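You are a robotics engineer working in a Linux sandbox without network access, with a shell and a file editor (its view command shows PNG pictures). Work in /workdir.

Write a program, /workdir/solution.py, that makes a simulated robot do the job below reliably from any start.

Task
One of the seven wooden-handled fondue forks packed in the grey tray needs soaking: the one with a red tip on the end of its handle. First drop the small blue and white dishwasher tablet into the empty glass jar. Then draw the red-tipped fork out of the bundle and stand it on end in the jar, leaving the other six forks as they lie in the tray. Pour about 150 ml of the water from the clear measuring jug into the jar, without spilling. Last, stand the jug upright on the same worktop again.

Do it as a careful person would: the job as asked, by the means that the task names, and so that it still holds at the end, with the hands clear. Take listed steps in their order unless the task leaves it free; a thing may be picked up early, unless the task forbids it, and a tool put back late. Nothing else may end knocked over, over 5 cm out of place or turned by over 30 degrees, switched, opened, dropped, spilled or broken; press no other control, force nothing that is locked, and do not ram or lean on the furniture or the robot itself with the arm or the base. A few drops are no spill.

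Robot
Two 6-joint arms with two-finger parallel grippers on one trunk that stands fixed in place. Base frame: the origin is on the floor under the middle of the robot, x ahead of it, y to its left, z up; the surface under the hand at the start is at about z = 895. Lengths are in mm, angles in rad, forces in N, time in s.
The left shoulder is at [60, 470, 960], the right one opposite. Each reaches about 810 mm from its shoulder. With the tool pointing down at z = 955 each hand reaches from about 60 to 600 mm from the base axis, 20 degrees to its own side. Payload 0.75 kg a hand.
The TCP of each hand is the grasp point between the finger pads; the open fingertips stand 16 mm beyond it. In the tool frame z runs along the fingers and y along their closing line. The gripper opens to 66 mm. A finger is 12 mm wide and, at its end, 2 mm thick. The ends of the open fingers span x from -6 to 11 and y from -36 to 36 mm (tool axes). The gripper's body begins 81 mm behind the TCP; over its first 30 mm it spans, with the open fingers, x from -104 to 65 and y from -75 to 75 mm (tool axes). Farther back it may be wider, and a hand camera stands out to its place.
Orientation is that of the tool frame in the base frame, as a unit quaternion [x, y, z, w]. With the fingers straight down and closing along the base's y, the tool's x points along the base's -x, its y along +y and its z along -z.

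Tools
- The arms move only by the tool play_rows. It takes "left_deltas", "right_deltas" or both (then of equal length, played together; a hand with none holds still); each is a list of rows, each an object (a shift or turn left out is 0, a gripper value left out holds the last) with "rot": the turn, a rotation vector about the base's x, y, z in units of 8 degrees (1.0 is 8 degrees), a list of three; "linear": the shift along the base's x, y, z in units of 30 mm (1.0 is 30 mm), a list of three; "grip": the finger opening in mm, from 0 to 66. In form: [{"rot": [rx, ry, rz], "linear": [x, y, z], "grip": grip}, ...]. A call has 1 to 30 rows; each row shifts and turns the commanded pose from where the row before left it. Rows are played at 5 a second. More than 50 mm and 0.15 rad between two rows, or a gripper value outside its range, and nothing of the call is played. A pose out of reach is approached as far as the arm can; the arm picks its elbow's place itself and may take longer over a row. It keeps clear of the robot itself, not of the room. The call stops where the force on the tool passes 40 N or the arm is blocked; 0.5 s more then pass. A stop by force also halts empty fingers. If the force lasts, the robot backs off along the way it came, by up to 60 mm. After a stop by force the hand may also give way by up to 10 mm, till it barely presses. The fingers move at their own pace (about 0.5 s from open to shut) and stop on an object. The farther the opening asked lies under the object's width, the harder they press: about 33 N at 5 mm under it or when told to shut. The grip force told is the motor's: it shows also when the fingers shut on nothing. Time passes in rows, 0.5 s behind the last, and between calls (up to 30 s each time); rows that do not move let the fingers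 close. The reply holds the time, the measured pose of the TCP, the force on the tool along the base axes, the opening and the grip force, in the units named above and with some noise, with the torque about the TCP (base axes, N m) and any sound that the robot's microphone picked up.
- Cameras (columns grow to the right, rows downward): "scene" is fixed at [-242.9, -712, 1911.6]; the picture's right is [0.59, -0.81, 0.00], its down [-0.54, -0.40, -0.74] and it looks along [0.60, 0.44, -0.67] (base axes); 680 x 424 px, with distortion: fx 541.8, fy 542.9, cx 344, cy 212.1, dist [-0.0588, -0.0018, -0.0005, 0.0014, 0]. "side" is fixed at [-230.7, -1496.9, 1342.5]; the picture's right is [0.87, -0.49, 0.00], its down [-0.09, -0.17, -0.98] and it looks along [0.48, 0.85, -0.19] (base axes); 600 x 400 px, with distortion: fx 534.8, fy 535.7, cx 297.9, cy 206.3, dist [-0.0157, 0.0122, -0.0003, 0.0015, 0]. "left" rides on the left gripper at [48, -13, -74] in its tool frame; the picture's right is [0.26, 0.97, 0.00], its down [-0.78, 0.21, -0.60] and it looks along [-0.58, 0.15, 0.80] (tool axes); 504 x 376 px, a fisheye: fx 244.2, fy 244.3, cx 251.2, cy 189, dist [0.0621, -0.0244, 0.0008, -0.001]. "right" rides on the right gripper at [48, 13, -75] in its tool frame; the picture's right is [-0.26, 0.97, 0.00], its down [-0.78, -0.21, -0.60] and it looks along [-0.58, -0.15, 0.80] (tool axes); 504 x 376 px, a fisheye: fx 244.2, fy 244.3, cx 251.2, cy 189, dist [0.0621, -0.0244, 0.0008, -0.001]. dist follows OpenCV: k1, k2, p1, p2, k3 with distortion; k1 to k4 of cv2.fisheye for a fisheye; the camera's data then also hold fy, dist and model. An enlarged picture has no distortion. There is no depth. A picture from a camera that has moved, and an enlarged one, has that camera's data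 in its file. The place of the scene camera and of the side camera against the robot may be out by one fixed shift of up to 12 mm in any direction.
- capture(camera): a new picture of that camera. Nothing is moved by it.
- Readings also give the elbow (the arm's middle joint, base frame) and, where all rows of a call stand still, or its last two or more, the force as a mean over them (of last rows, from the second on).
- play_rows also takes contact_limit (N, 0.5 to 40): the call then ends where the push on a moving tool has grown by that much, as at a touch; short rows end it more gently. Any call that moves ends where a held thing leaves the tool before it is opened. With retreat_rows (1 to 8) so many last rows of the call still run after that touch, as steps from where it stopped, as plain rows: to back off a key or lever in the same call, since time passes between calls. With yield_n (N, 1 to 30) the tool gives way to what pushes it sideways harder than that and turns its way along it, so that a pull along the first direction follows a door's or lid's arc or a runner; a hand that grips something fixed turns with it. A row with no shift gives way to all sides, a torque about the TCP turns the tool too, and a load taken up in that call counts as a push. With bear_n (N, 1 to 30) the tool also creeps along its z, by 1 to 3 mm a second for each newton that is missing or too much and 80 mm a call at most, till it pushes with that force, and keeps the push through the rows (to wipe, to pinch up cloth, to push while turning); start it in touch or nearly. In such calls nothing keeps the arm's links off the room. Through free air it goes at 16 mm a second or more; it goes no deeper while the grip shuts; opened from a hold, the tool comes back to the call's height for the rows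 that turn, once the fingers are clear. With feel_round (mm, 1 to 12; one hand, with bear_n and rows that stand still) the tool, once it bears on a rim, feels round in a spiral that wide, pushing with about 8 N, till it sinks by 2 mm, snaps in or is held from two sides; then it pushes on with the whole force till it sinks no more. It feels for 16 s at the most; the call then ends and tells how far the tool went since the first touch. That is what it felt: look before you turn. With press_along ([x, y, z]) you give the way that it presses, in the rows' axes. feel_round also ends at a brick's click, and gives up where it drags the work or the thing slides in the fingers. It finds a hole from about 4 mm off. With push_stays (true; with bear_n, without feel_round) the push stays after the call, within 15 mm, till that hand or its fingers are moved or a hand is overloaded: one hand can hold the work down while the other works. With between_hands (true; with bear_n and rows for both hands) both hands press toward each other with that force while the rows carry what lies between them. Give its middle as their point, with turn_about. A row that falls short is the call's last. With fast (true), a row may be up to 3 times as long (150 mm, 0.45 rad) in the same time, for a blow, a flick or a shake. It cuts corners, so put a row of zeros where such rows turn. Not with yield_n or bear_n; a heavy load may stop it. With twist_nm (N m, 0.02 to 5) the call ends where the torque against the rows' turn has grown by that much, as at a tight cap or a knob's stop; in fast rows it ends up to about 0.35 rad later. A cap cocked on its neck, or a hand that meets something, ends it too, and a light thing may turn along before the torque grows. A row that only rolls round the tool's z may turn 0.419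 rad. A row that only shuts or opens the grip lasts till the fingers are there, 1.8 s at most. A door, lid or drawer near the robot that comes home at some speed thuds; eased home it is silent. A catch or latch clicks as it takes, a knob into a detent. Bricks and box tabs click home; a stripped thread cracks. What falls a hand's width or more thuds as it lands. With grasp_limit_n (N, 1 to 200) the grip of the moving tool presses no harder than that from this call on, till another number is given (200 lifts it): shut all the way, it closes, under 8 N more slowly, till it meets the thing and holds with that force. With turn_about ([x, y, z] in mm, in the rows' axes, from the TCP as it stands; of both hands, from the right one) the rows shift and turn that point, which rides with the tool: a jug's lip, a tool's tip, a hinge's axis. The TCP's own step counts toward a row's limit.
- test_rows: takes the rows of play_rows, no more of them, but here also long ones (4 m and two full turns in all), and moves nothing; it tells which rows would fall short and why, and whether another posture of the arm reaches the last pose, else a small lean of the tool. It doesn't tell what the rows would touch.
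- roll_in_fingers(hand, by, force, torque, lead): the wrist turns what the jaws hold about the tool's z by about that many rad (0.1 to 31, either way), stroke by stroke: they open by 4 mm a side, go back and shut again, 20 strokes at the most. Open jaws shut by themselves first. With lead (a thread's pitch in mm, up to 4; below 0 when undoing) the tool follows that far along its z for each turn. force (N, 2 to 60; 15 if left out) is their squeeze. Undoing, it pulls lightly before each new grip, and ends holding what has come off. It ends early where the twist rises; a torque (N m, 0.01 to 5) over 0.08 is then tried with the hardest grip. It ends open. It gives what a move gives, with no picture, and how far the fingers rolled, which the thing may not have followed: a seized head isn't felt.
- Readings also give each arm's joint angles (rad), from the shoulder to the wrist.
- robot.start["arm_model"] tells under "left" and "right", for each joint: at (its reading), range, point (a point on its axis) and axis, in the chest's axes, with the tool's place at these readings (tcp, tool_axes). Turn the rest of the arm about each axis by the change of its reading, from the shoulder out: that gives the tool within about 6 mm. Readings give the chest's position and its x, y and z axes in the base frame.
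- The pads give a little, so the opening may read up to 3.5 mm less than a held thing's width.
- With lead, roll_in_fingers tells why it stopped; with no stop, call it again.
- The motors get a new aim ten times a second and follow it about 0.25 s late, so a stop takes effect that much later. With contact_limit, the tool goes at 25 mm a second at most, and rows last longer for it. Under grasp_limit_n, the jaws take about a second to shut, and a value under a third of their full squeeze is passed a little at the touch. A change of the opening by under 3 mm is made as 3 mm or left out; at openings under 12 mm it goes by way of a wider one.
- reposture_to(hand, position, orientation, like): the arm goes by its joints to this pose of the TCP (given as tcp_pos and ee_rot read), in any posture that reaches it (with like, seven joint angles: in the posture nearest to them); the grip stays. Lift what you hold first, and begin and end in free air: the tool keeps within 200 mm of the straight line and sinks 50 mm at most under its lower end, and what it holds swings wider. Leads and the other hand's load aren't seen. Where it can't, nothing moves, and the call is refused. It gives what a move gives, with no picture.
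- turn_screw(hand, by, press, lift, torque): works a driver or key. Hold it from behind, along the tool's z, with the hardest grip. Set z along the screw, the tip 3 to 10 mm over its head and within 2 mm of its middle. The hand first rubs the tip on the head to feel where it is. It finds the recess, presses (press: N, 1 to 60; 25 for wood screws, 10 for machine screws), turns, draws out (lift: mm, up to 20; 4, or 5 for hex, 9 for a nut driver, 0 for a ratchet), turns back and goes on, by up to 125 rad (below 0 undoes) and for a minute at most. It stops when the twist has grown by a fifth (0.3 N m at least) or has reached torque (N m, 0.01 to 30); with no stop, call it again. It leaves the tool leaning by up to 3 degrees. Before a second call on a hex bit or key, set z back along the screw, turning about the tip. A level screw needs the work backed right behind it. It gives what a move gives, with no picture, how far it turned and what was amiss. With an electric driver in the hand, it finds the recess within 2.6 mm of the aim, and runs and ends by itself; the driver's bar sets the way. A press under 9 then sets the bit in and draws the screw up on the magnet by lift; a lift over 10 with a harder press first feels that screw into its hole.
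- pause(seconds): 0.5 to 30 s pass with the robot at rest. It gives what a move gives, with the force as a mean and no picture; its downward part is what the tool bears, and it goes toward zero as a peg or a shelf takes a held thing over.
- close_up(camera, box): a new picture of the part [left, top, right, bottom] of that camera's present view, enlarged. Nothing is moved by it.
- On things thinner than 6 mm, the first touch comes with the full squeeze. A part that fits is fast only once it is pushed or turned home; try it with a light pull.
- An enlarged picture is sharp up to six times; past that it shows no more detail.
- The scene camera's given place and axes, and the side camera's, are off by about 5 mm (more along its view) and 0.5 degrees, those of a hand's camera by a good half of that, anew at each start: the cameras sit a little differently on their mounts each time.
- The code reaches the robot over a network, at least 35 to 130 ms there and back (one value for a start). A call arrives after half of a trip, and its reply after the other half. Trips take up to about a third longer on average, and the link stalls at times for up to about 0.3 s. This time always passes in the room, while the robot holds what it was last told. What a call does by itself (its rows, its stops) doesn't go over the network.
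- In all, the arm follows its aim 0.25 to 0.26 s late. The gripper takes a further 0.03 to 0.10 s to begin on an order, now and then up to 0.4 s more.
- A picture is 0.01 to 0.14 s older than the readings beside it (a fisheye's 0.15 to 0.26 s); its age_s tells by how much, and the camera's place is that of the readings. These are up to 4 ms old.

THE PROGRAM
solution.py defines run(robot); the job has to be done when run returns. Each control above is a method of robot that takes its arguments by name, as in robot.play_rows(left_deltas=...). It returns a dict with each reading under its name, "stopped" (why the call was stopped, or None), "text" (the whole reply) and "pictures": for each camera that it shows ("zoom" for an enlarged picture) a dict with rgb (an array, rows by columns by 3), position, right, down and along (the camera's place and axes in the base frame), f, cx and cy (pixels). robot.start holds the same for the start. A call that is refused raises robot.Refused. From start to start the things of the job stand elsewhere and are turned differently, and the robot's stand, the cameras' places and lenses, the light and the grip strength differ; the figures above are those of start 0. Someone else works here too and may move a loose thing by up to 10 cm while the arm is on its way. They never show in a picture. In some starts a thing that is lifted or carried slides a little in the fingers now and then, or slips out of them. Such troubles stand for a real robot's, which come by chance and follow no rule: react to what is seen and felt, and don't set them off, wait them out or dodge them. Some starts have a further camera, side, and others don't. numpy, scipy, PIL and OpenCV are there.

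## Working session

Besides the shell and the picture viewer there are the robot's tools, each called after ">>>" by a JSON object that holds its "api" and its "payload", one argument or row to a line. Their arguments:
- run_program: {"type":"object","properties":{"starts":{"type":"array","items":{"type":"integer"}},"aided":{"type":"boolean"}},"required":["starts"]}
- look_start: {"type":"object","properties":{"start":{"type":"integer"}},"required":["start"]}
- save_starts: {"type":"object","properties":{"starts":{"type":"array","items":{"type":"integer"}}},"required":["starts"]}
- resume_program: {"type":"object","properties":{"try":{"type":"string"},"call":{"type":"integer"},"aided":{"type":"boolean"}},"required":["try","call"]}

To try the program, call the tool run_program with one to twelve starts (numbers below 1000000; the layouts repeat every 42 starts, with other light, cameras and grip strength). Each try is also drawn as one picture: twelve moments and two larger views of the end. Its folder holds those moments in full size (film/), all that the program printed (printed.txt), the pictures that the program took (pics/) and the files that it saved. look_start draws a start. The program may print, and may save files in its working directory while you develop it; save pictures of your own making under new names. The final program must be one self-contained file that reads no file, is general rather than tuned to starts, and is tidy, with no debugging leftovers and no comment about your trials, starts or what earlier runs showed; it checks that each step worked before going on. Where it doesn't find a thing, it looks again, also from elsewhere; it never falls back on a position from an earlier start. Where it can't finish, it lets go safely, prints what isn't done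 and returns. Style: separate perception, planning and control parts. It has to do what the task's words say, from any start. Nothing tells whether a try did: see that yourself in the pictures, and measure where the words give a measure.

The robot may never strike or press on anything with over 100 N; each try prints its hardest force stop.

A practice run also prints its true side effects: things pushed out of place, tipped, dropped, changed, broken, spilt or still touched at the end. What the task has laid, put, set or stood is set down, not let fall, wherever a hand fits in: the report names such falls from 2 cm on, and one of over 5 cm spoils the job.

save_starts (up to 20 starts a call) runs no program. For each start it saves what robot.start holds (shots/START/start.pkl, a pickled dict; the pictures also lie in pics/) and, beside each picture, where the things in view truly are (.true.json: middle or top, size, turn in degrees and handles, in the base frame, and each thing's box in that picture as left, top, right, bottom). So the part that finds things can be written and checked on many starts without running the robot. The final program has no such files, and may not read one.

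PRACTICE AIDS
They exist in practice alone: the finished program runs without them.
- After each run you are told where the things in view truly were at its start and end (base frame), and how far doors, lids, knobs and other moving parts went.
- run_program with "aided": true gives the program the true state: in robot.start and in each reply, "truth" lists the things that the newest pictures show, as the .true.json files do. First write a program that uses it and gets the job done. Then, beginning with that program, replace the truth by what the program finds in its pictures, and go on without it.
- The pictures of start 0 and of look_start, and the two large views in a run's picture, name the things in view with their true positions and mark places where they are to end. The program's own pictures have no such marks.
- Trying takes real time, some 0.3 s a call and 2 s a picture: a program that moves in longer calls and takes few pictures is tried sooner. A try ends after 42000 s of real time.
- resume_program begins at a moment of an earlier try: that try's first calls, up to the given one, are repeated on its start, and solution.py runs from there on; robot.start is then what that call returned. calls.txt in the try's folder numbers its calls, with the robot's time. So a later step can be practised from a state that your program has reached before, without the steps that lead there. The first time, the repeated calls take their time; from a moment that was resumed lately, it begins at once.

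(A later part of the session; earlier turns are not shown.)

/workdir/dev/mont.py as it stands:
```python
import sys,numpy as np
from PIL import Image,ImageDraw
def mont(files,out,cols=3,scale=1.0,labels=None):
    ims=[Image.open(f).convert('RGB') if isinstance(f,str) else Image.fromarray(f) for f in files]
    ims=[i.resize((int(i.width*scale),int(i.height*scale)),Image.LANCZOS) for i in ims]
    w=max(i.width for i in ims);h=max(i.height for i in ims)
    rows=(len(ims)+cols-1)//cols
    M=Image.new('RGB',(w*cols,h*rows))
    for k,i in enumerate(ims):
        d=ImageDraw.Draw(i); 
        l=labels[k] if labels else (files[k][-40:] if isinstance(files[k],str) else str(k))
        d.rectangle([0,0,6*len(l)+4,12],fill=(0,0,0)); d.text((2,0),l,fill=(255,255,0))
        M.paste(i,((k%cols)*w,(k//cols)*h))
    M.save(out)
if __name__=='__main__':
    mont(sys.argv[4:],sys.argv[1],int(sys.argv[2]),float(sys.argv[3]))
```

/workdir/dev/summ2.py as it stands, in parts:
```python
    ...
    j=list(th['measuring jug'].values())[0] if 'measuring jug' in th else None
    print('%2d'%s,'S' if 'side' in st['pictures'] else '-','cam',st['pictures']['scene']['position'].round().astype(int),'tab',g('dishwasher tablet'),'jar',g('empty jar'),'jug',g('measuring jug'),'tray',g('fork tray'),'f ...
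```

View /workdir/out/m.png

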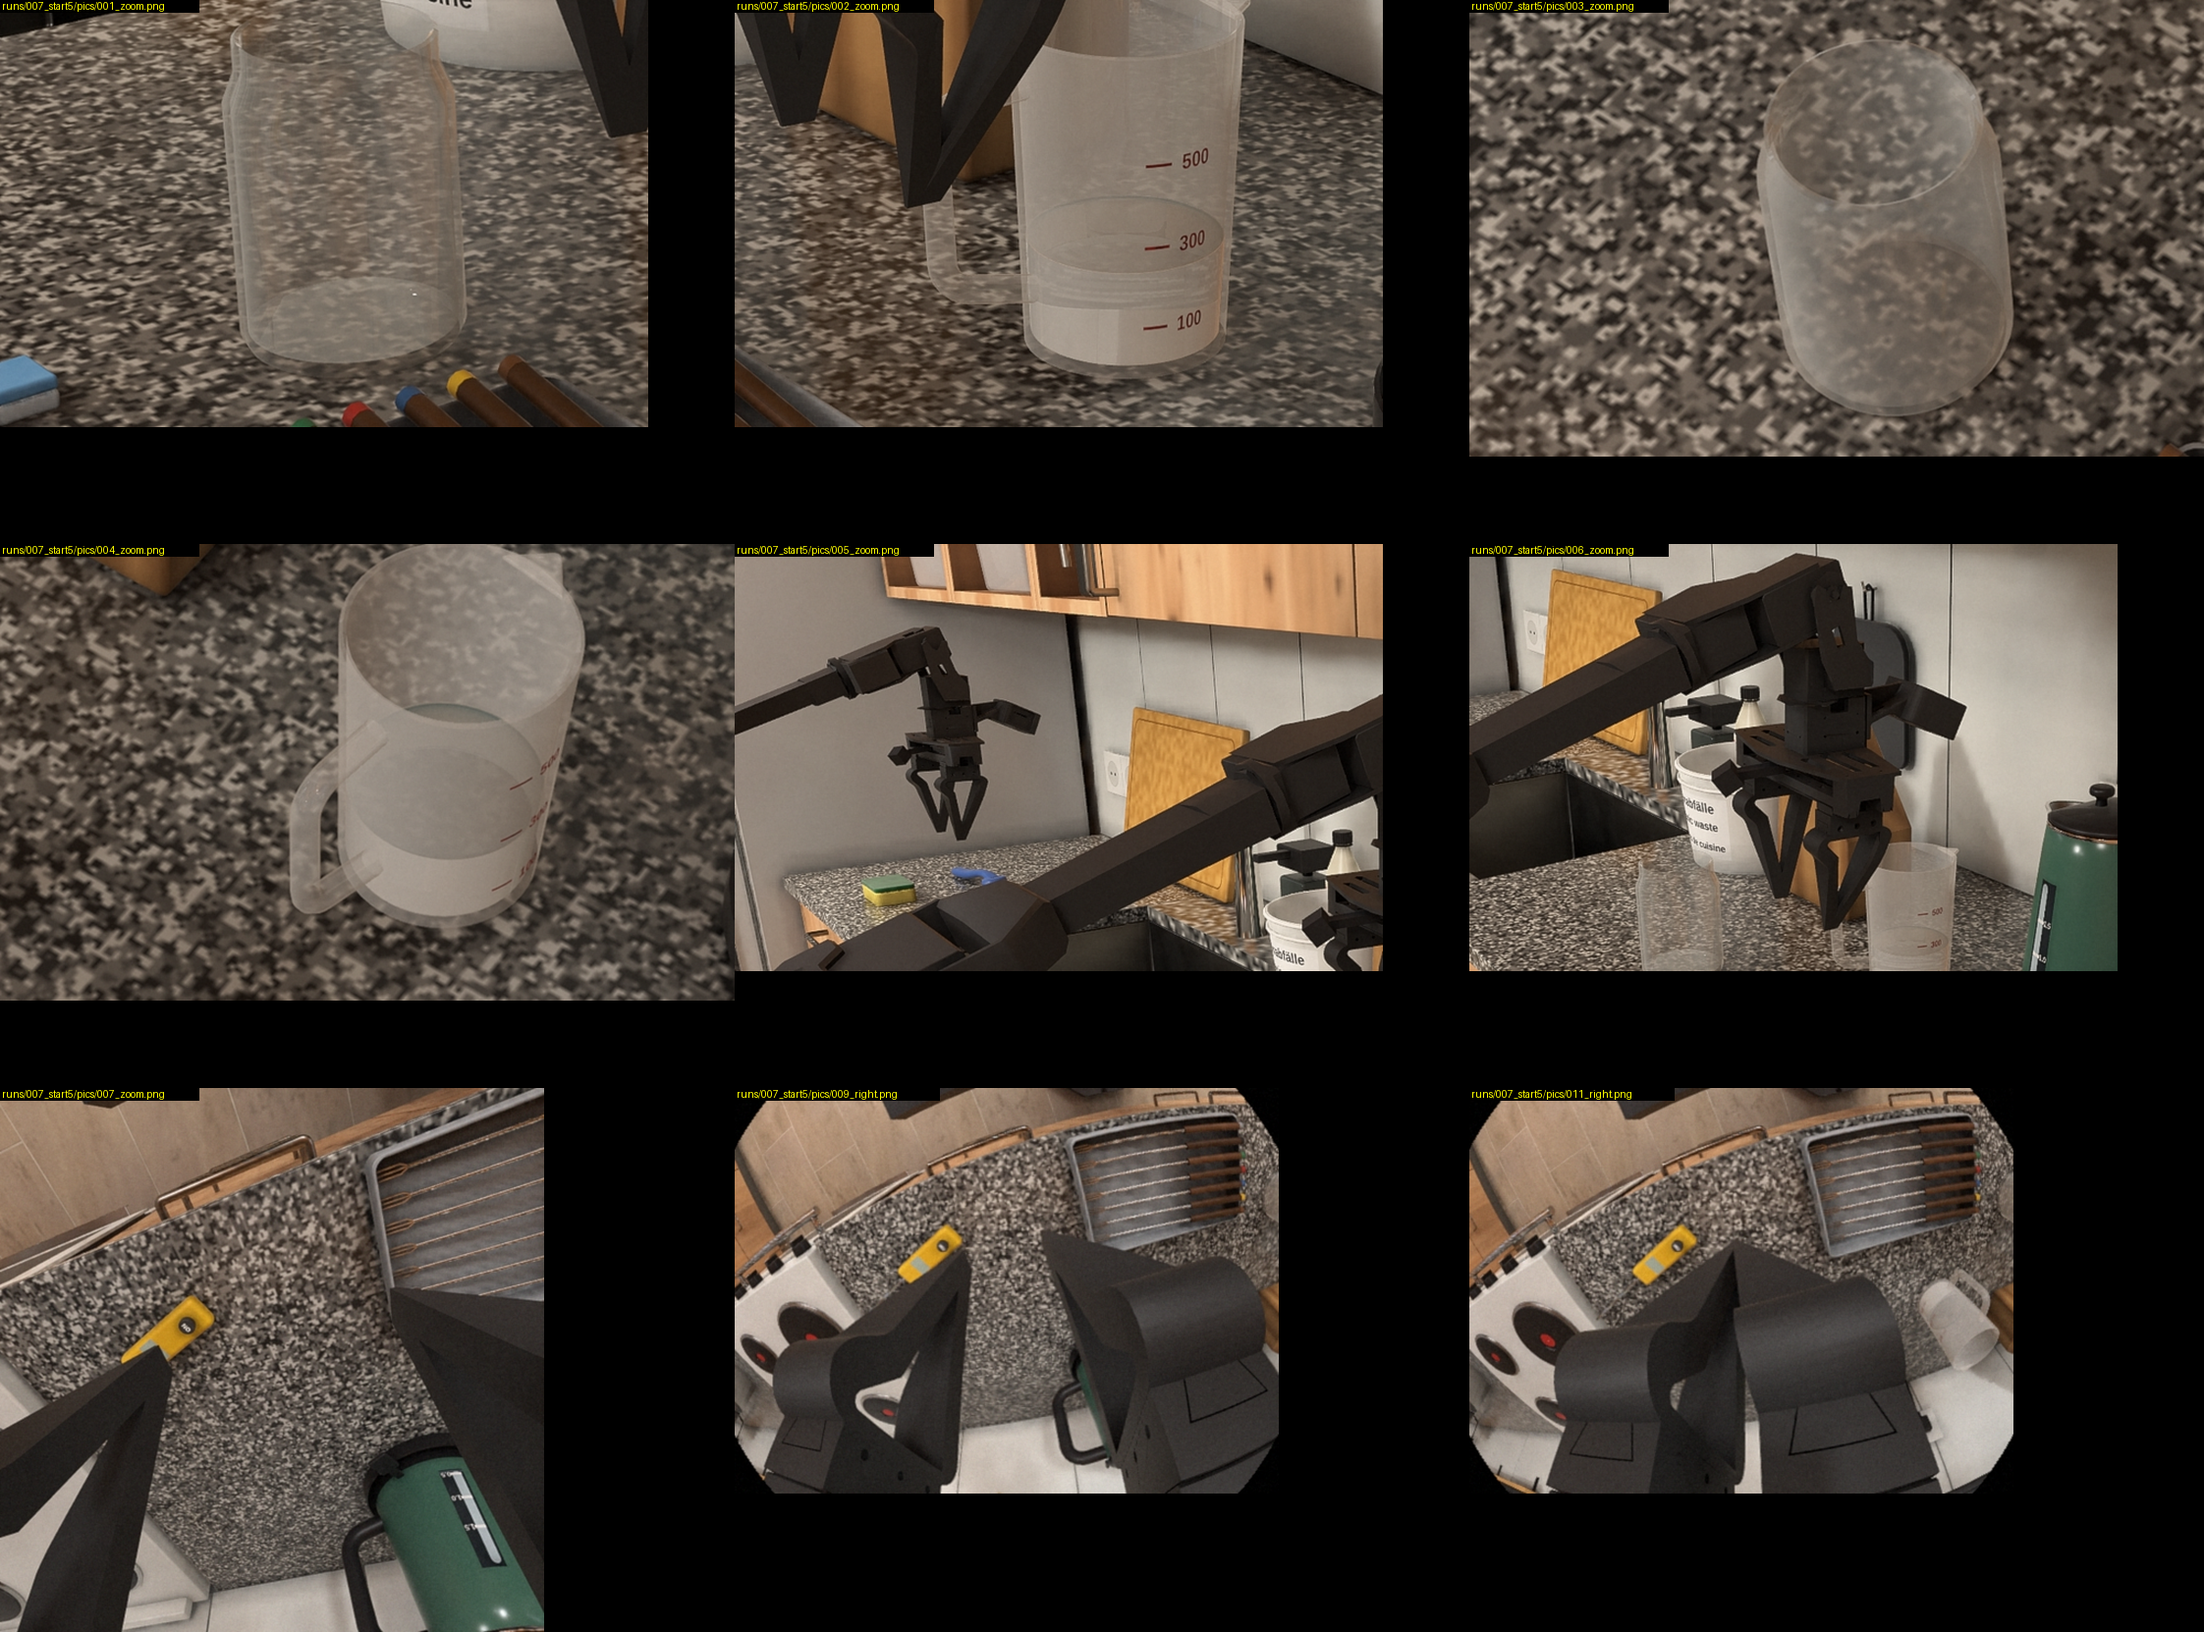

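```bash
cd /workdir; mkdir -p parts exp; cat > parts/a_geometry.py <<'E'
import numpy as np
import cv2
from scipy import ndimage, optimize
from scipy.spatial.transform import Rotation

# ======================================================================================
# Geometry: poses are 4 x 4 matrices, lengths mm, angles rad
# ======================================================================================

X, Y, Z = np.eye(3)
DEG = np.pi / 180


def unit(v):
    v = np.asarray(v, float)
    return v / np.linalg.norm(v, axis=-1, keepdims=True)


def wrap(a):
    return (a + np.pi) % (2 * np.pi) - np.pi


def heading(yaw):
    return np.array([np.cos(yaw), np.sin(yaw), 0.0])


def rotation(vector):
    return cv2.Rodrigues(np.asarray(vector, float).reshape(3, 1))[0]


def rotvec(R):
    return Rotation.from_matrix(R).as_rotvec()


def pose(R=None, p=(0, 0, 0)):
    T = np.eye(4)
    if R is not None:
        T[:3, :3] = R
    T[:3, 3] = p
    return T


def inverse(T):
    return pose(T[:3, :3].T, -T[:3, :3].T @ T[:3, 3])


def apply(T, points):
    return np.asarray(points, float) @ T[:3, :3].T + T[:3, 3]


def shifted(T, shift):
    return pose(T[:3, :3], T[:3, 3] + shift)


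def turned(T, vector, about):
    R = rotation(vector)
    return pose(R @ T[:3, :3], about + R @ (T[:3, 3] - about))


def nudged(T, six):
    """T shifted by six[:3] and turned about its own origin by six[3:], in the outer axes."""
    return pose(rotation(six[3:]) @ T[:3, :3], T[:3, 3] + six[:3])


def difference(A, B):
    """The six numbers that nudge B into A."""
    return np.r_[A[:3, 3] - B[:3, 3], rotvec(A[:3, :3] @ B[:3, :3].T)]


def between(A, B, t):
    return nudged(A, t * difference(B, A))


def tool_axes(along, closing):
    """The tool's rotation with its fingers along one direction and closing near another."""
    z = unit(along)
    y = unit(closing - (closing @ z) * z)
    return np.column_stack([np.cross(y, z), y, z])


def tool_facing(yaw, lean):
    """Fingers down and leaning out towards yaw, with the camera looking that way."""
    return tool_axes(np.sin(lean) * heading(yaw) - np.cos(lean) * Z, heading(yaw + np.pi / 2))


class Kinematics:
    """One arm: waist, shoulder, elbow and a spherical wrist, measured off the robot's arm model."""

    def __init__(self, model, chest):
        used = [0, 1, 3, 4, 5, 6]
        point = np.array(model["point"])[used] + chest
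        axis = np.array(model["axis"])[used]
        at = np.array(model["at"])[used]
        self.sign = np.array([1, 0, 0, 1, 0, 1]) * np.sign(axis[0, 2]) + np.array([0, 1, 1, 0, 1, 0])
        self.low, self.high = np.array(model["range"])[used].T
        self.shoulder = point[1]
        upper, fore = point[2] - point[1], point[4] - point[2]
        self.upper, self.fore = np.linalg.norm(upper), np.linalg.norm(fore)
        self.hand = np.linalg.norm(np.array(model["tcp"]) + chest - point[4])
        out = heading(at[0] * self.sign[0])
        self.upper_zero = np.arctan2(upper @ out, upper[2]) - at[1]
        self.fore_zero = np.arctan2(fore @ out, fore[2]) - at[1] - at[2]

    def from_reading(self, angles):
        return np.array(angles, float)[[0, 1, 3, 4, 5, 6]] * self.sign

    def to_reading(self, q):
        return [float(a) for a in np.insert(q * self.sign, 2, 0.0)]

    @staticmethod
    def _about(axis, angle):
        c, s = np.cos(angle), np.sin(angle)
        R = np.zeros(np.shape(angle) + (3, 3))
        i, j = (axis + 1) % 3, (axis + 2) % 3
        R[..., axis, axis], R[..., i, i], R[..., j, j], R[..., i, j], R[..., j, i] = 1, c, c, -s, s
        return R

    def chain(self, q):
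        """Elbow, wrist, tool pose and joint axes for joint angles of shape (..., 6)."""
        q = np.asarray(q, float)
        waist = self._about(2, q[..., 0])
        upper = waist @ self._about(1, q[..., 1] + self.upper_zero)
        fore = waist @ self._about(1, q[..., 1] + q[..., 2] + self.fore_zero)
        rolled = fore @ self._about(2, q[..., 3])
        R = rolled @ self._about(1, q[..., 4]) @ self._about(2, q[..., 5])
        elbow = self.shoulder + self.upper * upper[..., 2]
        wrist = elbow + self.fore * fore[..., 2]
        T = np.zeros(q.shape[:-1] + (4, 4))
        T[..., :3, :3], T[..., :3, 3], T[..., 3, 3] = R, wrist + self.hand * R[..., 2], 1
        axes = np.stack([waist[..., 2], waist[..., 1], waist[..., 1], fore[..., 2], rolled[..., 1], R[..., 2]], -2)
        return elbow, wrist, T, axes

    def forward(self, q):
        return self.chain(q)[2]

    def solve(self, T, flip=False):
        """Elbow-up joint angles for poses (..., 4, 4); NaN where the wrist is out of reach."""
        R = T[..., :3, :3]
        w = T[..., :3, 3] - self.hand * R[..., 2] - self.shoulder
        q = np.zeros(w.shape[:-1] + (6,))
        q[..., 0] = np.arctan2(w[..., 1], w[..., 0])
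        d = np.linalg.norm(w, axis=-1)
        with np.errstate(invalid="ignore"):
            bend = np.arccos((d * d - self.upper ** 2 - self.fore ** 2) / (2 * self.upper * self.fore))
        lean = np.arccos(w[..., 2] / d) - np.arctan2(self.fore * np.sin(bend), self.upper + self.fore * np.cos(bend))
        q[..., 1] = lean - self.upper_zero
        q[..., 2] = lean + bend - self.fore_zero - q[..., 1]
        M = np.swapaxes(self._about(2, q[..., 0]) @ self._about(1, lean + bend), -1, -2) @ R
        s = -1 if flip else 1
        q[..., 3] = np.arctan2(s * M[..., 1, 2], s * M[..., 0, 2])
        q[..., 4] = s * np.arccos(np.clip(M[..., 2, 2], -1, 1))
        q[..., 5] = np.arctan2(s * M[..., 2, 1], -s * M[..., 2, 0])
        return q

    def slack(self, q):
        """The least distance to a joint's end, in rad; negative where there is no solution."""
        room = np.minimum(q - self.low, self.high - q)
        room[..., 2] = np.minimum(room[..., 2], q[..., 2] + self.fore_zero - self.upper_zero)
        return np.nan_to_num(room.min(-1), nan=-1.0)


class Camera:
    """A picture with its lens and the pose of the camera that took it."""

    def __init__(self, shot):
        self.rgb = np.asarray(shot["rgb"])
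        axes = np.column_stack([shot["right"], shot["down"], shot["along"]])
        self.told = pose(Rotation.from_matrix(axes).as_matrix(), shot["position"])
        self.T = self.told.copy()
        self.focal = np.array([shot["f"], shot.get("fy", shot["f"])], float)
        self.centre = np.array([shot["cx"], shot["cy"]], float)
        self.fisheye = shot.get("model") == "fisheye"
        self.dist = np.array(shot.get("dist", np.zeros(5)), float)
        self.size = np.array(self.rgb.shape[1::-1])

    @property
    def position(self):
        return self.T[:3, 3]

    def _bend(self, theta):
        t, k = theta * theta, self.dist
        return theta * (1 + t * (k[0] + t * (k[1] + t * (k[2] + t * k[3]))))

    def _distort(self, xy):
        x, y = xy[..., 0], xy[..., 1]
        k1, k2, p1, p2, k3 = self.dist
        r = np.minimum(x * x + y * y, 1.5)
        g = 1 + r * (k1 + r * (k2 + r * k3))
        return np.stack([x * g + 2 * p1 * x * y + p2 * (r + 2 * x * x), y * g + p1 * (r + 2 * y * y) + 2 * p2 * x * y], -1)

    def project(self, points, T=None):
        T = self.T if T is None else T
        c = (np.asarray(points, float) - T[:3, 3]) @ T[:3, :3]
        if self.fisheye:
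            r = np.maximum(np.hypot(c[..., 0], c[..., 1]), 1e-9)
            xy = c[..., :2] * (self._bend(np.minimum(np.arctan2(r, c[..., 2]), 1.45)) / r)[..., None]
        else:
            xy = self._distort(c[..., :2] / np.maximum(c[..., 2:], 1e-3))
        return xy * self.focal + self.centre

    def own_rays(self, pixels):
        """Unit rays through pixels, in the camera's axes."""
        seen = (np.asarray(pixels, float) - self.centre) / self.focal
        if self.fisheye:
            r = np.maximum(np.linalg.norm(seen, axis=-1, keepdims=True), 1e-9)
            theta = r.copy()
            for _ in range(6):
                theta += r - self._bend(theta)
            return np.concatenate([seen / r * np.sin(theta), np.cos(theta)], -1)
        xy = seen.copy()
        for _ in range(6):
            xy += seen - self._distort(xy)
        return unit(np.concatenate([xy, np.ones_like(xy[..., :1])], -1))

    def rays(self, pixels):
        return self.own_rays(pixels) @ self.T[:3, :3].T

    def on_level(self, pixels, z):
        d = self.rays(pixels)
        return self.position + d * ((z - self.position[2]) / np.minimum(d[..., 2], -1e-3))[..., None]

    def sees(self, pixels, margin=2):
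        inside = np.all((pixels >= margin) & (pixels <= self.size - 1 - margin), -1)
        if self.fisheye:
            inside &= np.linalg.norm((pixels - self.centre) / self.focal, axis=-1) < 1.06
        return inside
E
cat > dev/t_kin.py <<'E'
import pickle,numpy as np
exec(open('parts/a_geometry.py').read())
for s in (0,1,8,19):
    st=pickle.load(open(f'shots/{s}/start.pkl','rb'))
    for h in('left','right'):
        k=Kinematics(st['arm_model'][h],np.array(st['chest position']))
        q=k.from_reading(st[h+'_joint angles'])
        T=k.forward(q); Tr=pose(Rotation.from_quat(st[h+'_ee_rot']).as_matrix(),st[h+'_tcp_pos'])
        c=Camera(st['pictures'][h])
        M=inverse(Tr)@c.T
        print(s,h,np.round(difference(T,Tr),3),np.round(k.solve(T)-q,4),round(k.upper,1),round(k.fore,1),round(k.hand,1),round(k.upper_zero,3),round(k.fore_zero,3),np.round(M[:3,3],1),np.round(M[:3,2],3))
E
python3 dev/t_kin.py
```

```text
0 left [-0.623 -0.203 -0.437 -0.     0.003 -0.001] [ 0.  0.  0.  0. -0.  0.] 305.9 300.0 199.7 0.196 -0.0 [ 48.2 -13.3 -74.5] [-0.576  0.153  0.803]
0 right [-0.588  0.022  0.417  0.    -0.001  0.   ] [ 0.  0. -0.  0.  0.  0.] 305.8 300.0 199.7 0.196 -0.0 [ 48.6  13.3 -74.5] [-0.576 -0.153  0.803]
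1 left [-0.17   0.1   -0.056 -0.    -0.001 -0.001] [ 0. -0.  0.  0.  0.  0.] 305.9 300.0 199.8 0.196 0.0 [ 47.6 -12.4 -74.6] [-0.578  0.152  0.802]
1 right [-0.206 -0.107  0.244  0.002 -0.001 -0.   ] [ 0. -0.  0. -0. -0.  0.] 305.8 300.0 199.8 0.196 -0.0 [ 48.8  12.5 -74.5] [-0.577 -0.153  0.802]
8 left [ 0.154 -0.106 -0.065  0.001 -0.    -0.   ] [-0.  0. -0. -0.  0. -0.] 305.8 300.0 199.7 0.196 0.0 [ 47.8 -12.7 -74.7] [-0.578  0.153  0.801]
8 right [-0.153 -0.1   -0.108 -0.     0.002  0.   ] [ 0. -0.  0.  0. -0.  0.] 305.9 300.0 199.7 0.196 0.0 [ 48.7  12.6 -74.5] [-0.579 -0.154  0.801]
19 left [ 0.001 -0.101 -0.206  0.     0.002 -0.001] [ 0.  0. -0. -0.  0.  0.] 305.9 300.0 199.8 0.196 0.0 [ 47.7 -12.5 -74.6] [-0.579  0.153  0.801]
19 right [-0.074 -0.278  0.036  0.     0.002 -0.001] [ 0.  0.  0.  0. -0.  0.] 305.9 300.0 199.7 0.196 0.0 [ 48.7  12.3 -74.6] [-0.578 -0.153  0.802]
```

```bash
cd /workdir; cat > exp/collect.py <<'E'
import pickle
def read_pose(r,h): return pose(Rotation.from_quat(r[h+'_ee_rot']).as_matrix(),r[h+'_tcp_pos'])
class A:
    def __init__(s,robot,h):
        s.robot=robot;s.h=h;st=robot.start
        s.k=Kinematics(st['arm_model'][h],np.array(st['chest position']))
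        s.cmd=read_pose(st,h); s.r=st
    def go(s,T,grip=None,**kw):
        q0=s.k.solve(s.cmd);q1=s.k.solve(T)
        assert s.k.slack(q1)>0,(q1)
        Ts=s.k.forward(q0+np.linspace(0,1,50)[:,None]*(q1-q0))
        d=np.array([difference(Ts[i+1],Ts[i]) for i in range(49)])
        n=int(np.ceil(max(np.linalg.norm(d[:,:3],axis=1).max()*49/35,np.linalg.norm(d[:,3:],axis=1).max()*49/0.12,1)))
        Ts=s.k.forward(q0+np.linspace(0,1,n+1)[:,None]*(q1-q0))
        rows=[]
        for i in range(n):
            d=difference(Ts[i+1],Ts[i]); rows.append({'linear':list(d[:3]/30),'rot':list(d[3:]/(8*DEG))})
        rows+=[{}]*2
        if grip is not None: rows[0]=dict(rows[0],grip=grip)
        for i in range(0,len(rows),30):
            s.r=s.robot.play_rows(**{s.h+'_deltas':rows[i:i+30]},**kw)
            if s.r['stopped']: print('STOP',s.r['stopped'])
        s.cmd=T
        print(s.h,'t',s.r['time'],'err',np.round(difference(read_pose(s.r,s.h),T)*[1,1,1,57,57,57],1),'dq',np.round((s.k.from_reading(s.r[s.h+'_joint angles'])-q1)*57,1),'F',s.r[s.h+'_force'])
def run(robot):
    st=robot.start
    T={}
    for t in st['truth']:
        if 'centre' in t: T.setdefault(t['name'],t)
    arms={h:A(robot,h) for h in('left','right')}
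    data={'start':st,'scene':[],'hand':[]}
    for h,sg in(('left',1),('right',-1)):
        arms[h].go(pose(tool_facing(sg*0.9,0.1),[220,sg*680,1180]))
    sc=Camera(st['pictures']['scene'])
    data['full']=robot.capture(camera='scene')['pictures']['scene']
    for P in([400,-350,895],[400,-50,895],[400,250,895],[600,-200,895],[600,100,895]):
        c=sc.project(P); c=np.clip(c,[113,71],[680-113,424-71])
        z=robot.close_up(camera='scene',box=[int(c[0]-113),int(c[1]-70),int(c[0]+113),int(c[1]+70)])
        data['scene'].append(z['pictures']['zoom'])
    for h,sg in(('right',-1),('left',1)):
        a=arms[h]
        for (x,y,z,yaw,lean) in [(330,350,1130,0.3,0.1),(400,200,1120,0.6,0.3),(350,60,1120,1.0,0.3),(450,100,1110,0.7,0.5),(330,60,1100,0.0,0.4),(330,150,1090,1.8,0.0),(480,250,1120,0.2,0.3),(500,150,1110,0.6,0.6),(420,300,1100,1.2,0.1),(330,350,1130,0.3,0.1)]:
            P=pose(tool_facing(-sg*yaw,lean),[x,sg*y,z])
            if a.k.slack(a.k.solve(P))<0.02: print('skip',x,y); continue
            a.go(P)
            p=robot.capture(camera=h)['pictures'][h]
            data['hand'].append((h,{k:v for k,v in a.r.items() if k!='pictures'},p))
        a.go(pose(tool_facing(sg*0.9,0.1),[220,sg*680,1180]))
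    pickle.dump(data,open('data.pkl','wb'))
E
cat parts/a_geometry.py exp/collect.py > solution.py
```

```text
(no output)
```

>>> {"api": "run_program", "payload": {
  "starts": [5],
  "aided": true
}}

```text
start 5: the program ran to its end; ended at 71 s after 50 calls; force stops 0; side effects: none; picture: runs/008_start5/film.png
truly, at the start (base frame, mm): dishwasher tablet middle [302.0, 8.0, 902.0], turned -87.0 degrees; empty jar middle [440.0, -12.0, 957.0], turned -103.0 degrees; fondue fork middle [370.0, -265.0, 916.0], turned -90.0 degrees; empty jar top [440.0, -12.0, 901.0], turned -103.0 degrees; measuring jug middle [593.0, -184.0, 965.0], turned -9.0 degrees; right worktop top [480.0, -250.0, 895.0], turned -90.0 degrees; fondue fork middle [349.0, -265.0, 916.0], turned -90.0 degrees; fondue fork middle [391.0, -265.0, 916.0], turned -90.0 degrees; thermometer button middle [366.0, -582.0, 917.0], slid to -0.0 (shut 0.0, open 5.0); probe thermometer middle [402.0, -681.0, 904.0], turned -160.0 degrees; fork tray middle [370.0, -268.0, 910.0], turned 0.0 degrees; fondue fork middle [307.0, -265.0, 916.0], turned -90.0 degrees; fondue fork middle [328.0, -265.0, 916.0], turned -90.0 degrees; fondue fork middle [412.0, -265.0, 916.0], turned -90.0 degrees; fondue fork middle [433.0, -265.0, 916.0], turned -90.0 degrees; kettle switch middle [603.0, -438.0, 933.0], turned to 0.0 degrees (shut 0.0, open 14.0)
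truly, at the end (base frame, mm): dishwasher tablet middle [302.0, 8.0, 902.0], turned -87.0 degrees; empty jar middle [440.0, -12.0, 957.0], turned -103.0 degrees; fondue fork middle [370.0, -265.0, 916.0], turned -90.0 degrees; empty jar top [440.0, -12.0, 901.0], turned -103.0 degrees; measuring jug middle [593.0, -184.0, 965.0], turned -9.0 degrees; right worktop top [480.0, -250.0, 895.0], turned -90.0 degrees; fondue fork middle [349.0, -265.0, 916.0], turned -90.0 degrees; fondue fork middle [391.0, -265.0, 916.0], turned -90.0 degrees; thermometer button middle [366.0, -582.0, 917.0], slid to -0.0 (shut 0.0, open 5.0); probe thermometer middle [402.0, -681.0, 904.0], turned -160.0 degrees; cooker front left knob middle [280.0, -870.0, 857.0], turned to 180.0 degrees (shut 180.0, open 0.0); cooker back left knob middle [280.0, -974.0, 857.0], turned to 180.0 degrees (shut 180.0, open 0.0)
truly, parts that move: thermometer button slides from 0 (shut) to 5 (open) mm: -0 at the start, -0 to -0 on the way, -0 at the end; kettle switch turns from 0 (shut) to 14 (open) degrees: 0 at the start, 0 to 0 on the way, 0 at the end; cooker front left knob turns from 180 (shut) to 0 (open) degrees: 180 at the start, 180 to 180 on the way, 180 at the end; cooker back left knob turns from 180 (shut) to 0 (open) degrees: 180 at the start, 180 to 180 on the way, 180 at the end; kettle lid turns from 0 (shut) to 82 (open) degrees: -0 at the start, -0 to -0 on the way, -0 at the end; top cutlery drawer slides from 0 (shut) to 410 (open) mm: 0 at the start, 0 to 0 on the way, 0 at the end; compost bucket handle turns from 0 (shut) to 170 (open) degrees: -0 at the start, -0 to -0 on the way, -0 at the end
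.2 -0.3] dq [-0.2 -0.4  0.4  0.   0.4  0.2] F [-6.2, -8.6, -12.4]
right t 5.3 err [-1.7  2.4 -0.4  0.2  0.   0.1] dq [-0.1 -0.4  0.3  0.2  0.3 -0.1] F [-4.1, 7.1, -7.9]
right t 9.7 err [-3.3 -0.3  0.6  0.3 -0.5 -0.1] dq [ 0.2 -0.9  0.8  0.  -0.4  0.2] F [1.6, 0.4, 5.9]
right t 12.1 err [-1.8 -2.  -3.9 -0.1  0.4 -0.3] dq [-0.1 -0.3  1.1  0.1 -0.3  0.2] F [-11.0, -10.7, -8.5]
right t 14.2 err [-0.5 -1.4 -3.1 -0.3  0.4 -0.4] dq [ 0.  -0.1  0.6  0.1 -0.1  0.4] F [-8.4, -11.2, -6.7]
right t 16.2 err [  0.8   5.2 -15.9  -1.    1.3  -0. ] dq [ 0.3  1.7 -0.1  0.1  0.1  0.3] F [14.3, 15.2, 10.0]
right t 18.8 err [-1.3  0.3 -4.9 -0.5 -0.   0.1] dq [ 0.2 -0.1  1.  -0.3 -0.6  0.3] F [-7.9, -20.7, -12.8]
right t 23.2 err [  2.7   3.5 -13.3  -1.    1.5  -0.1] dq [-0.1  1.9 -0.3  0.4  0.2  0. ] F [4.9, 6.2, -1.9]
right t 27.2 err [  0.2   1.7 -13.2  -1.    1.4   0.3] dq [ 0.2  1.   1.  -0.1 -0.2 -0.1] F [-8.3, -3.5, -10.4]
right t 29.4 err [-0.3 -2.2  0.4 -0.  -0.  -0.4] dq [-0.1 -0.4  0.5 -0.2 -0.2  0.3] F [2.5, 2.6, 8.4]
right t 32.0 err [  4.3   1.9 -11.6  -0.3   1.4  -0.1] dq [-0.1  1.6  0.   0.3 -0.3 -0. ] F [17.5, 8.2, 5.3]
right t 34.8 err [ 4.9  2.  -4.1 -0.   0.5  0.2] dq [-0.1  1.2 -0.3  0.2 -0.3 -0.4] F [13.0, 4.9, 8.1]
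right t 38.4 err [ 2.8 -3.3 -7.2  1.   0.6  0.2] dq [-0.   1.   0.4  0.  -0.2 -0.1] F [0.9, 1.0, -10.3]
left t 41.8 err [ 0.9 -0.3  4.7 -0.1 -0.4  0. ] dq [-0.1  0.1 -1.  -0.   0.6  0.2] F [0.8, 0.9, 7.5]
left t 44.2 err [ 0.7  3.8 -2.1  0.3  0.3  0.3] dq [ 0.5 -0.2  0.5 -0.   0.1  0.3] F [-11.9, 9.9, -8.8]
left t 46.4 err [-0.6  3.4 -3.6  0.2 -0.2  0.3] dq [ 0.  -1.1  2.2  0.3 -1.1 -0.2] F [-12.2, 18.0, -13.2]
left t 48.4 err [  0.   -2.6 -11.6   0.9   0.7  -0.3] dq [-0.3  0.8  0.5  0.1 -0.1  0.1] F [8.1, -9.5, 6.9]
left t 51.0 err [ 0.2  1.3 -2.9  0.9 -0.   0.2] dq [-0.1  0.3  0.2  0.5  0.4  0.1] F [-9.0, 19.9, -11.9]
left t 55.4 err [  2.5  -5.2 -14.1   1.    1.3  -0.2] dq [-0.1  1.9 -0.1 -0.3 -0.2  0.1] F [12.2, -15.9, 5.5]
left t 59.4 err [ -0.9  -1.4 -13.    1.1   1.6  -0.6] dq [-0.2  0.7  1.1 -0.   0.1  0.5] F [-8.5, 4.1, -7.4]
left t 61.6 err [ 1.7  1.6 -0.6  0.1 -0.3  0.2] dq [ 0.1 -0.1  0.3  0.2 -0.4  0. ] F [4.5, -1.6, 8.5]
left t 64.2 err [  5.2  -2.4 -11.8   0.4   1.7   0.2] dq [ 0.1  2.  -0.4 -0.4  0.1 -0.1] F [16.0, -7.3, 5.2]
left t 67.0 err [ 4.3 -2.  -5.   0.3  0.7  0. ] dq [-0.1  1.2 -0.2 -0.  -0.2 -0.1] F [12.8, -4.5, 7.4]
left t 70.6 err [ 4.1  3.2 -6.7 -1.2  1.  -0.2] dq [-0.3  1.5  0.   0.1  0.2 -0.2] F [0.9, -0.3, -8.4]
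```

```bash
cd /workdir; ls runs/008_start5; python3 dev/mont.py out/m.png 4 1 $(ls runs/008_start5/pics/*right.png | grep -v 000_) $(ls runs/008_start5/pics/*left.png | grep -v 000_ | head -6)
```

```text
calls.txt
data.pkl
film
film.png
pics
printed.txt
solution.py
```

View /workdir/out/m.png

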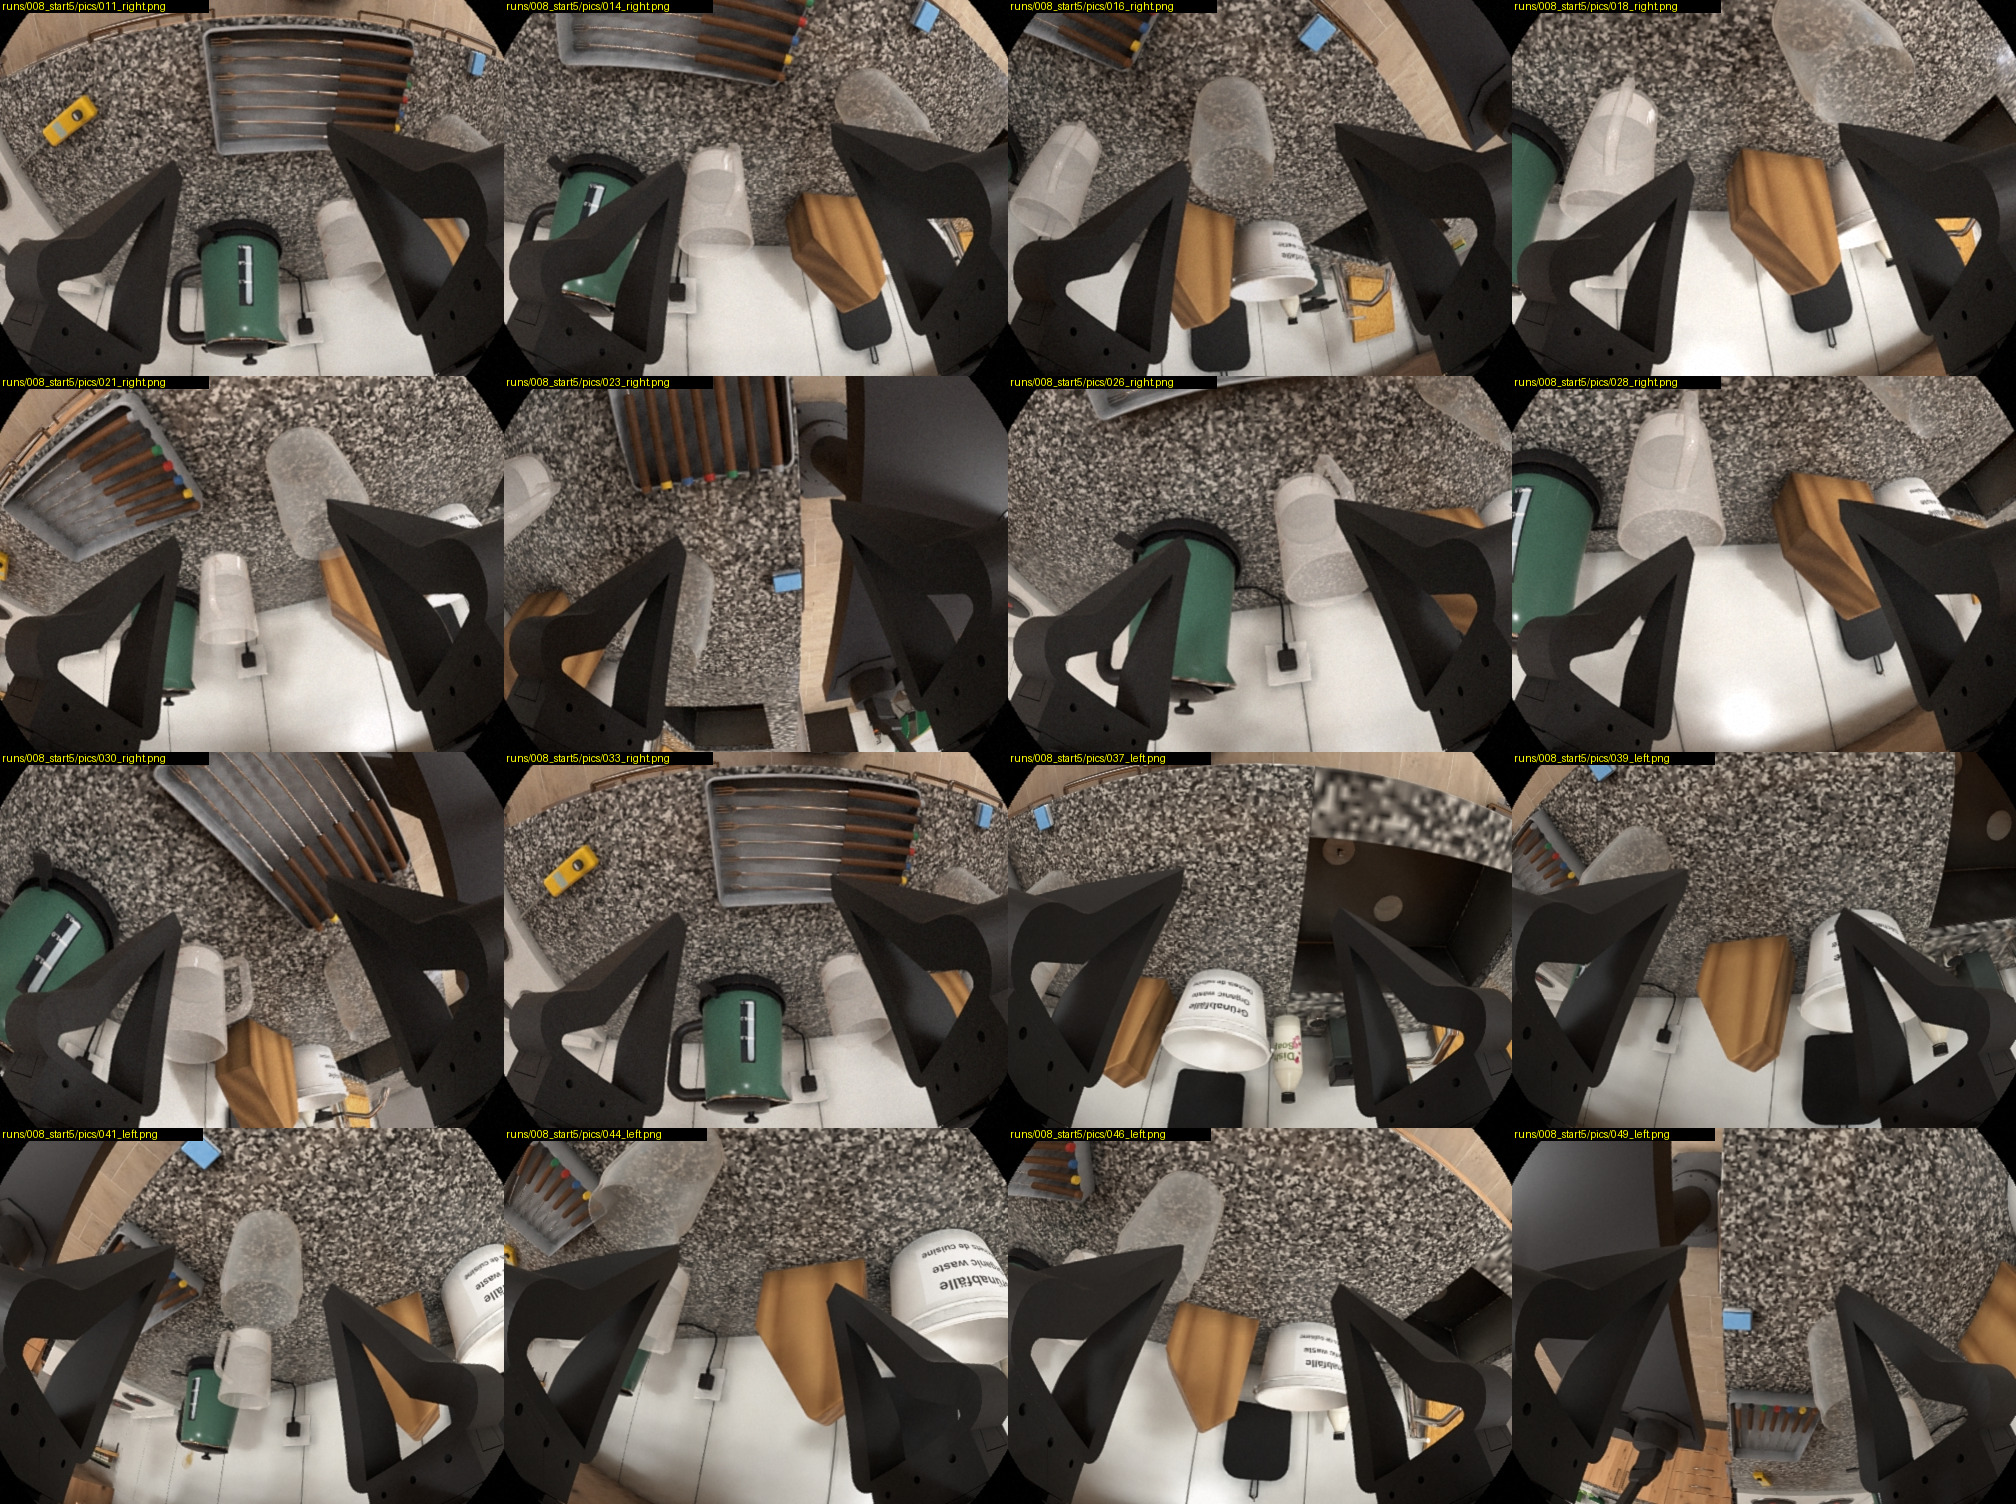

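```bash
cd /workdir; cat > dev/t_loc.py <<'E'
import pickle,numpy as np,time,sys
exec(open('parts/a_geometry.py').read())
from PIL import Image
TOP=895.
X0,Y0,NX,NY=100,-760,840,1400
def grid(step=4):
    gx=X0+(np.arange(NX//step)+0.5)*step-0.5; gy=Y0+(np.arange(NY//step)+0.5)*step-0.5
    G=np.stack(np.meshgrid(gx,gy,indexing='ij'),-1)
    return np.concatenate([G,np.full(G.shape[:2]+(1,),TOP)],-1)
G=grid()
def ortho(c,img=None):
    uv=c.project(G).astype(np.float32)
    ok=c.sees(uv)&(((G-c.position)@c.T[:3,2])>0)
    # footprint
    J=np.stack([np.gradient(uv,axis=0),np.gradient(uv,axis=1)],-1)/4
    a=(J**2).sum((-1,-2)); d=np.abs(J[...,0,0]*J[...,1,1]-J[...,0,1]*J[...,1,0])
    smin=np.sqrt(np.maximum((a-np.sqrt(np.maximum(a*a-4*d*d,0)))/2,0))
    uv=cv2.resize(uv,(NY,NX),interpolation=cv2.INTER_LINEAR)
    o=cv2.remap(c.rgb if img is None else img,uv[...,0],uv[...,1],cv2.INTER_LINEAR)
    return o,cv2.resize((smin*ok).astype(np.float32),(NY,NX),interpolation=cv2.INTER_NEAREST)
def speckle(o):
    g=np.log(o.astype(np.float32).mean(-1)+12)
    return cv2.GaussianBlur(g,(0,0),1.0)-cv2.GaussianBlur(g,(0,0),5)
def match(S,q,M,mq,reach,half=16,stride=20,minq=0.3,least=0.5):
    ok=cv2.erode((q>minq).astype(np.uint8),np.ones((2*half,2*half),np.uint8))
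    en=cv2.blur(np.abs(S),(2*half,2*half))
    out=[]
    m=half+reach+1
    for i in range(m,NX-m,stride):
        for j in range(m,NY-m,stride):
            if not ok[i,j] or en[i,j]<0.03 or mq[i,j]<=0: continue
            r=cv2.matchTemplate(M[i-half-reach:i+half+reach+1,j-half-reach:j+half+reach+1],S[i-half:i+half+1,j-half:j+half+1],cv2.TM_CCOEFF_NORMED)
            _,v,_,(b,a)=cv2.minMaxLoc(r)
            if v<least or not(0<a<2*reach and 0<b<2*reach): continue
            da=0.5*(r[a-1,b]-r[a+1,b])/(r[a-1,b]+r[a+1,b]-2*v-1e-9); db=0.5*(r[a,b-1]-r[a,b+1])/(r[a,b-1]+r[a,b+1]-2*v-1e-9)
            out.append((X0+i,Y0+j,X0+i+a+da-reach,Y0+j+b+db-reach,v))
    return np.array(out).reshape(-1,5)
def P3(xy): return np.c_[xy,np.full(len(xy),TOP)]
def locate(c,M,mq):
    for reach,stride in((70,28),(6,20),(3,16)):
        o,q=ortho(c); m=match(speckle(o),q,M,mq,reach,stride=stride)
        if len(m)<8: return None
        H,inl=cv2.findHomography(m[:,:2],m[:,2:4],cv2.RANSAC,4.0 if reach>10 else 1.5)
        inl=inl.ravel()>0
        px=c.project(P3(m[inl,:2])); W=P3(m[inl,2:4]); T0=c.T.copy()
        r=optimize.least_squares(lambda x:(c.project(W,nudged(T0,x*[1,1,1,.01,.01,.01]))-px).ravel(),np.zeros(6),loss='soft_l1',f_scale=0.5)
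        c.T=nudged(T0,r.x*[1,1,1,.01,.01,.01])
        print('   ',len(m),inl.sum(),'ncc %.2f'%np.median(m[inl,4]),'rms %.2f'%np.sqrt(np.mean(r.fun**2)),end='')
    return px,W
if __name__=='__main__':
    D=pickle.load(open(sys.argv[1],'rb'))
    cams=[Camera(p) for p in D['scene']]
    best=np.zeros((NX,NY),np.float32); O=np.zeros((NX,NY,3),np.uint8); M=np.zeros((NX,NY),np.float32)
    for c in cams:
        o,q=ortho(c); k=cv2.distanceTransform((q>0).astype(np.uint8),cv2.DIST_L2,3)
        w=k>best; O[w]=o[w]; M[w]=speckle(o)[w]; best[w]=k[w]
    Image.fromarray(O[::-1,::-1]).save('out/map.png')
    res=[]
    for h,r,p in D['hand']:
        c=Camera(p); t=time.time()
        ob=locate(c,M,best)
        Tr=pose(Rotation.from_quat(r[h+'_ee_rot']).as_matrix(),r[h+'_tcp_pos'])
        Tt=c.T@inverse(c.told)@Tr
        print(h,np.round(difference(Tt,Tr)*[1,1,1,57.3,57.3,57.3],1),'%.1fs'%(time.time()-t))
        res.append((h,r,c.T,c.told,ob))
    pickle.dump(res,open('out/loc.pkl','wb'))
E
python3 dev/t_loc.py runs/008_start5/data.pkl
```

```text
    195 123 ncc 0.80 rms 0.29    287 241 ncc 0.92 rms 0.13    390 378 ncc 0.91 rms 0.14right [  7.3 -10.8  -0.7   0.7   1.   -5.2] 0.8s
    195 160 ncc 0.80 rms 0.28    329 311 ncc 0.94 rms 0.18    505 495 ncc 0.94 rms 0.17right [  8.3 -13.4  -1.2   1.    1.7  -5. ] 0.7s
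    168 143 ncc 0.80 rms 0.29    301 291 ncc 0.91 rms 0.16    472 464 ncc 0.92 rms 0.15right [  9.6 -14.7  -1.4   0.3   1.9  -4.9] 0.5s
    145 134 ncc 0.77 rms 0.26    270 266 ncc 0.93 rms 0.13    426 423 ncc 0.93 rms 0.11right [  9.2 -14.8  -2.3   1.5   2.2  -4.7] 0.5s
    139 95 ncc 0.78 rms 0.26    206 196 ncc 0.93 rms 0.14    323 312 ncc 0.93 rms 0.15right [  9.4 -13.7  -2.7   1.4   0.5  -5.1] 0.5s
    160 109 ncc 0.81 rms 0.29    239 226 ncc 0.93 rms 0.17    361 358 ncc 0.94 rms 0.14right [  9.8 -14.1   0.6  -0.7   0.8  -5.2] 0.6s
    184 144 ncc 0.81 rms 0.21    275 272 ncc 0.97 rms 0.12    446 442 ncc 0.97 rms 0.12right [  7.7 -12.7  -1.3   1.3   1.1  -5.1] 0.6s
    108 93 ncc 0.76 rms 0.30    188 186 ncc 0.93 rms 0.10    308 306 ncc 0.93 rms 0.10right [  8.9 -14.5  -2.4   2.2   2.3  -4.4] 0.4s
    193 82 ncc 0.81 rms 0.19    182 170 ncc 0.96 rms 0.12    286 278 ncc 0.95 rms 0.19right [  8.2 -13.    0.4   0.1   1.4  -5.2] 0.6s
    196 120 ncc 0.80 rms 0.23    278 241 ncc 0.92 rms 0.14    392 377 ncc 0.92 rms 0.15right [  7.3 -10.9  -0.6   0.6   1.   -5.2] 0.6s
    183 166 ncc 0.92 rms 0.18    358 350 ncc 0.96 rms 0.18    550 549 ncc 0.96 rms 0.16left [ 13.5 -13.6  -3.2  -1.1   0.9   2. ] 0.6s
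    191 167 ncc 0.91 rms 0.21    324 321 ncc 0.97 rms 0.18    515 514 ncc 0.96 rms 0.18left [ 13.8 -11.9  -2.4  -1.3   1.4   1.9] 0.6s
    165 135 ncc 0.90 rms 0.19    266 262 ncc 0.95 rms 0.17    414 411 ncc 0.95 rms 0.17left [ 13.6 -10.5  -0.7  -0.9   1.7   1.9] 0.5s
    132 106 ncc 0.89 rms 0.17    212 210 ncc 0.94 rms 0.15    325 324 ncc 0.95 rms 0.14left [ 14.  -11.4  -1.9  -1.4   1.8   1.9] 0.5s
    164 158 ncc 0.90 rms 0.12    306 304 ncc 0.96 rms 0.10    499 499 ncc 0.96 rms 0.10left [15.1 -8.1 -0.8 -1.1  1.2  2.2] 0.5s
    155 122 ncc 0.92 rms 0.16    243 241 ncc 0.98 rms 0.14    384 382 ncc 0.98 rms 0.14left [ 12.3 -12.6  -0.4  -0.4   1.3   2.1] 0.5s
    146 116 ncc 0.92 rms 0.17    235 227 ncc 0.97 rms 0.12    369 362 ncc 0.97 rms 0.14left [ 13.5 -12.9  -2.7  -1.4   1.    2. ] 0.5s
    91 80 ncc 0.90 rms 0.14    163 161 ncc 0.97 rms 0.11    263 259 ncc 0.97 rms 0.12left [ 14.3 -12.4  -1.8  -1.9   1.8   1.8] 0.5s
    173 142 ncc 0.92 rms 0.24    289 283 ncc 0.96 rms 0.24    452 451 ncc 0.97 rms 0.24left [ 13.1 -15.5  -2.   -0.9   1.1   2.1] 0.6s
    186 166 ncc 0.91 rms 0.19    353 341 ncc 0.96 rms 0.17    548 543 ncc 0.97 rms 0.16left [ 13.8 -13.7  -3.3  -1.1   0.9   2.1] 0.6s
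```

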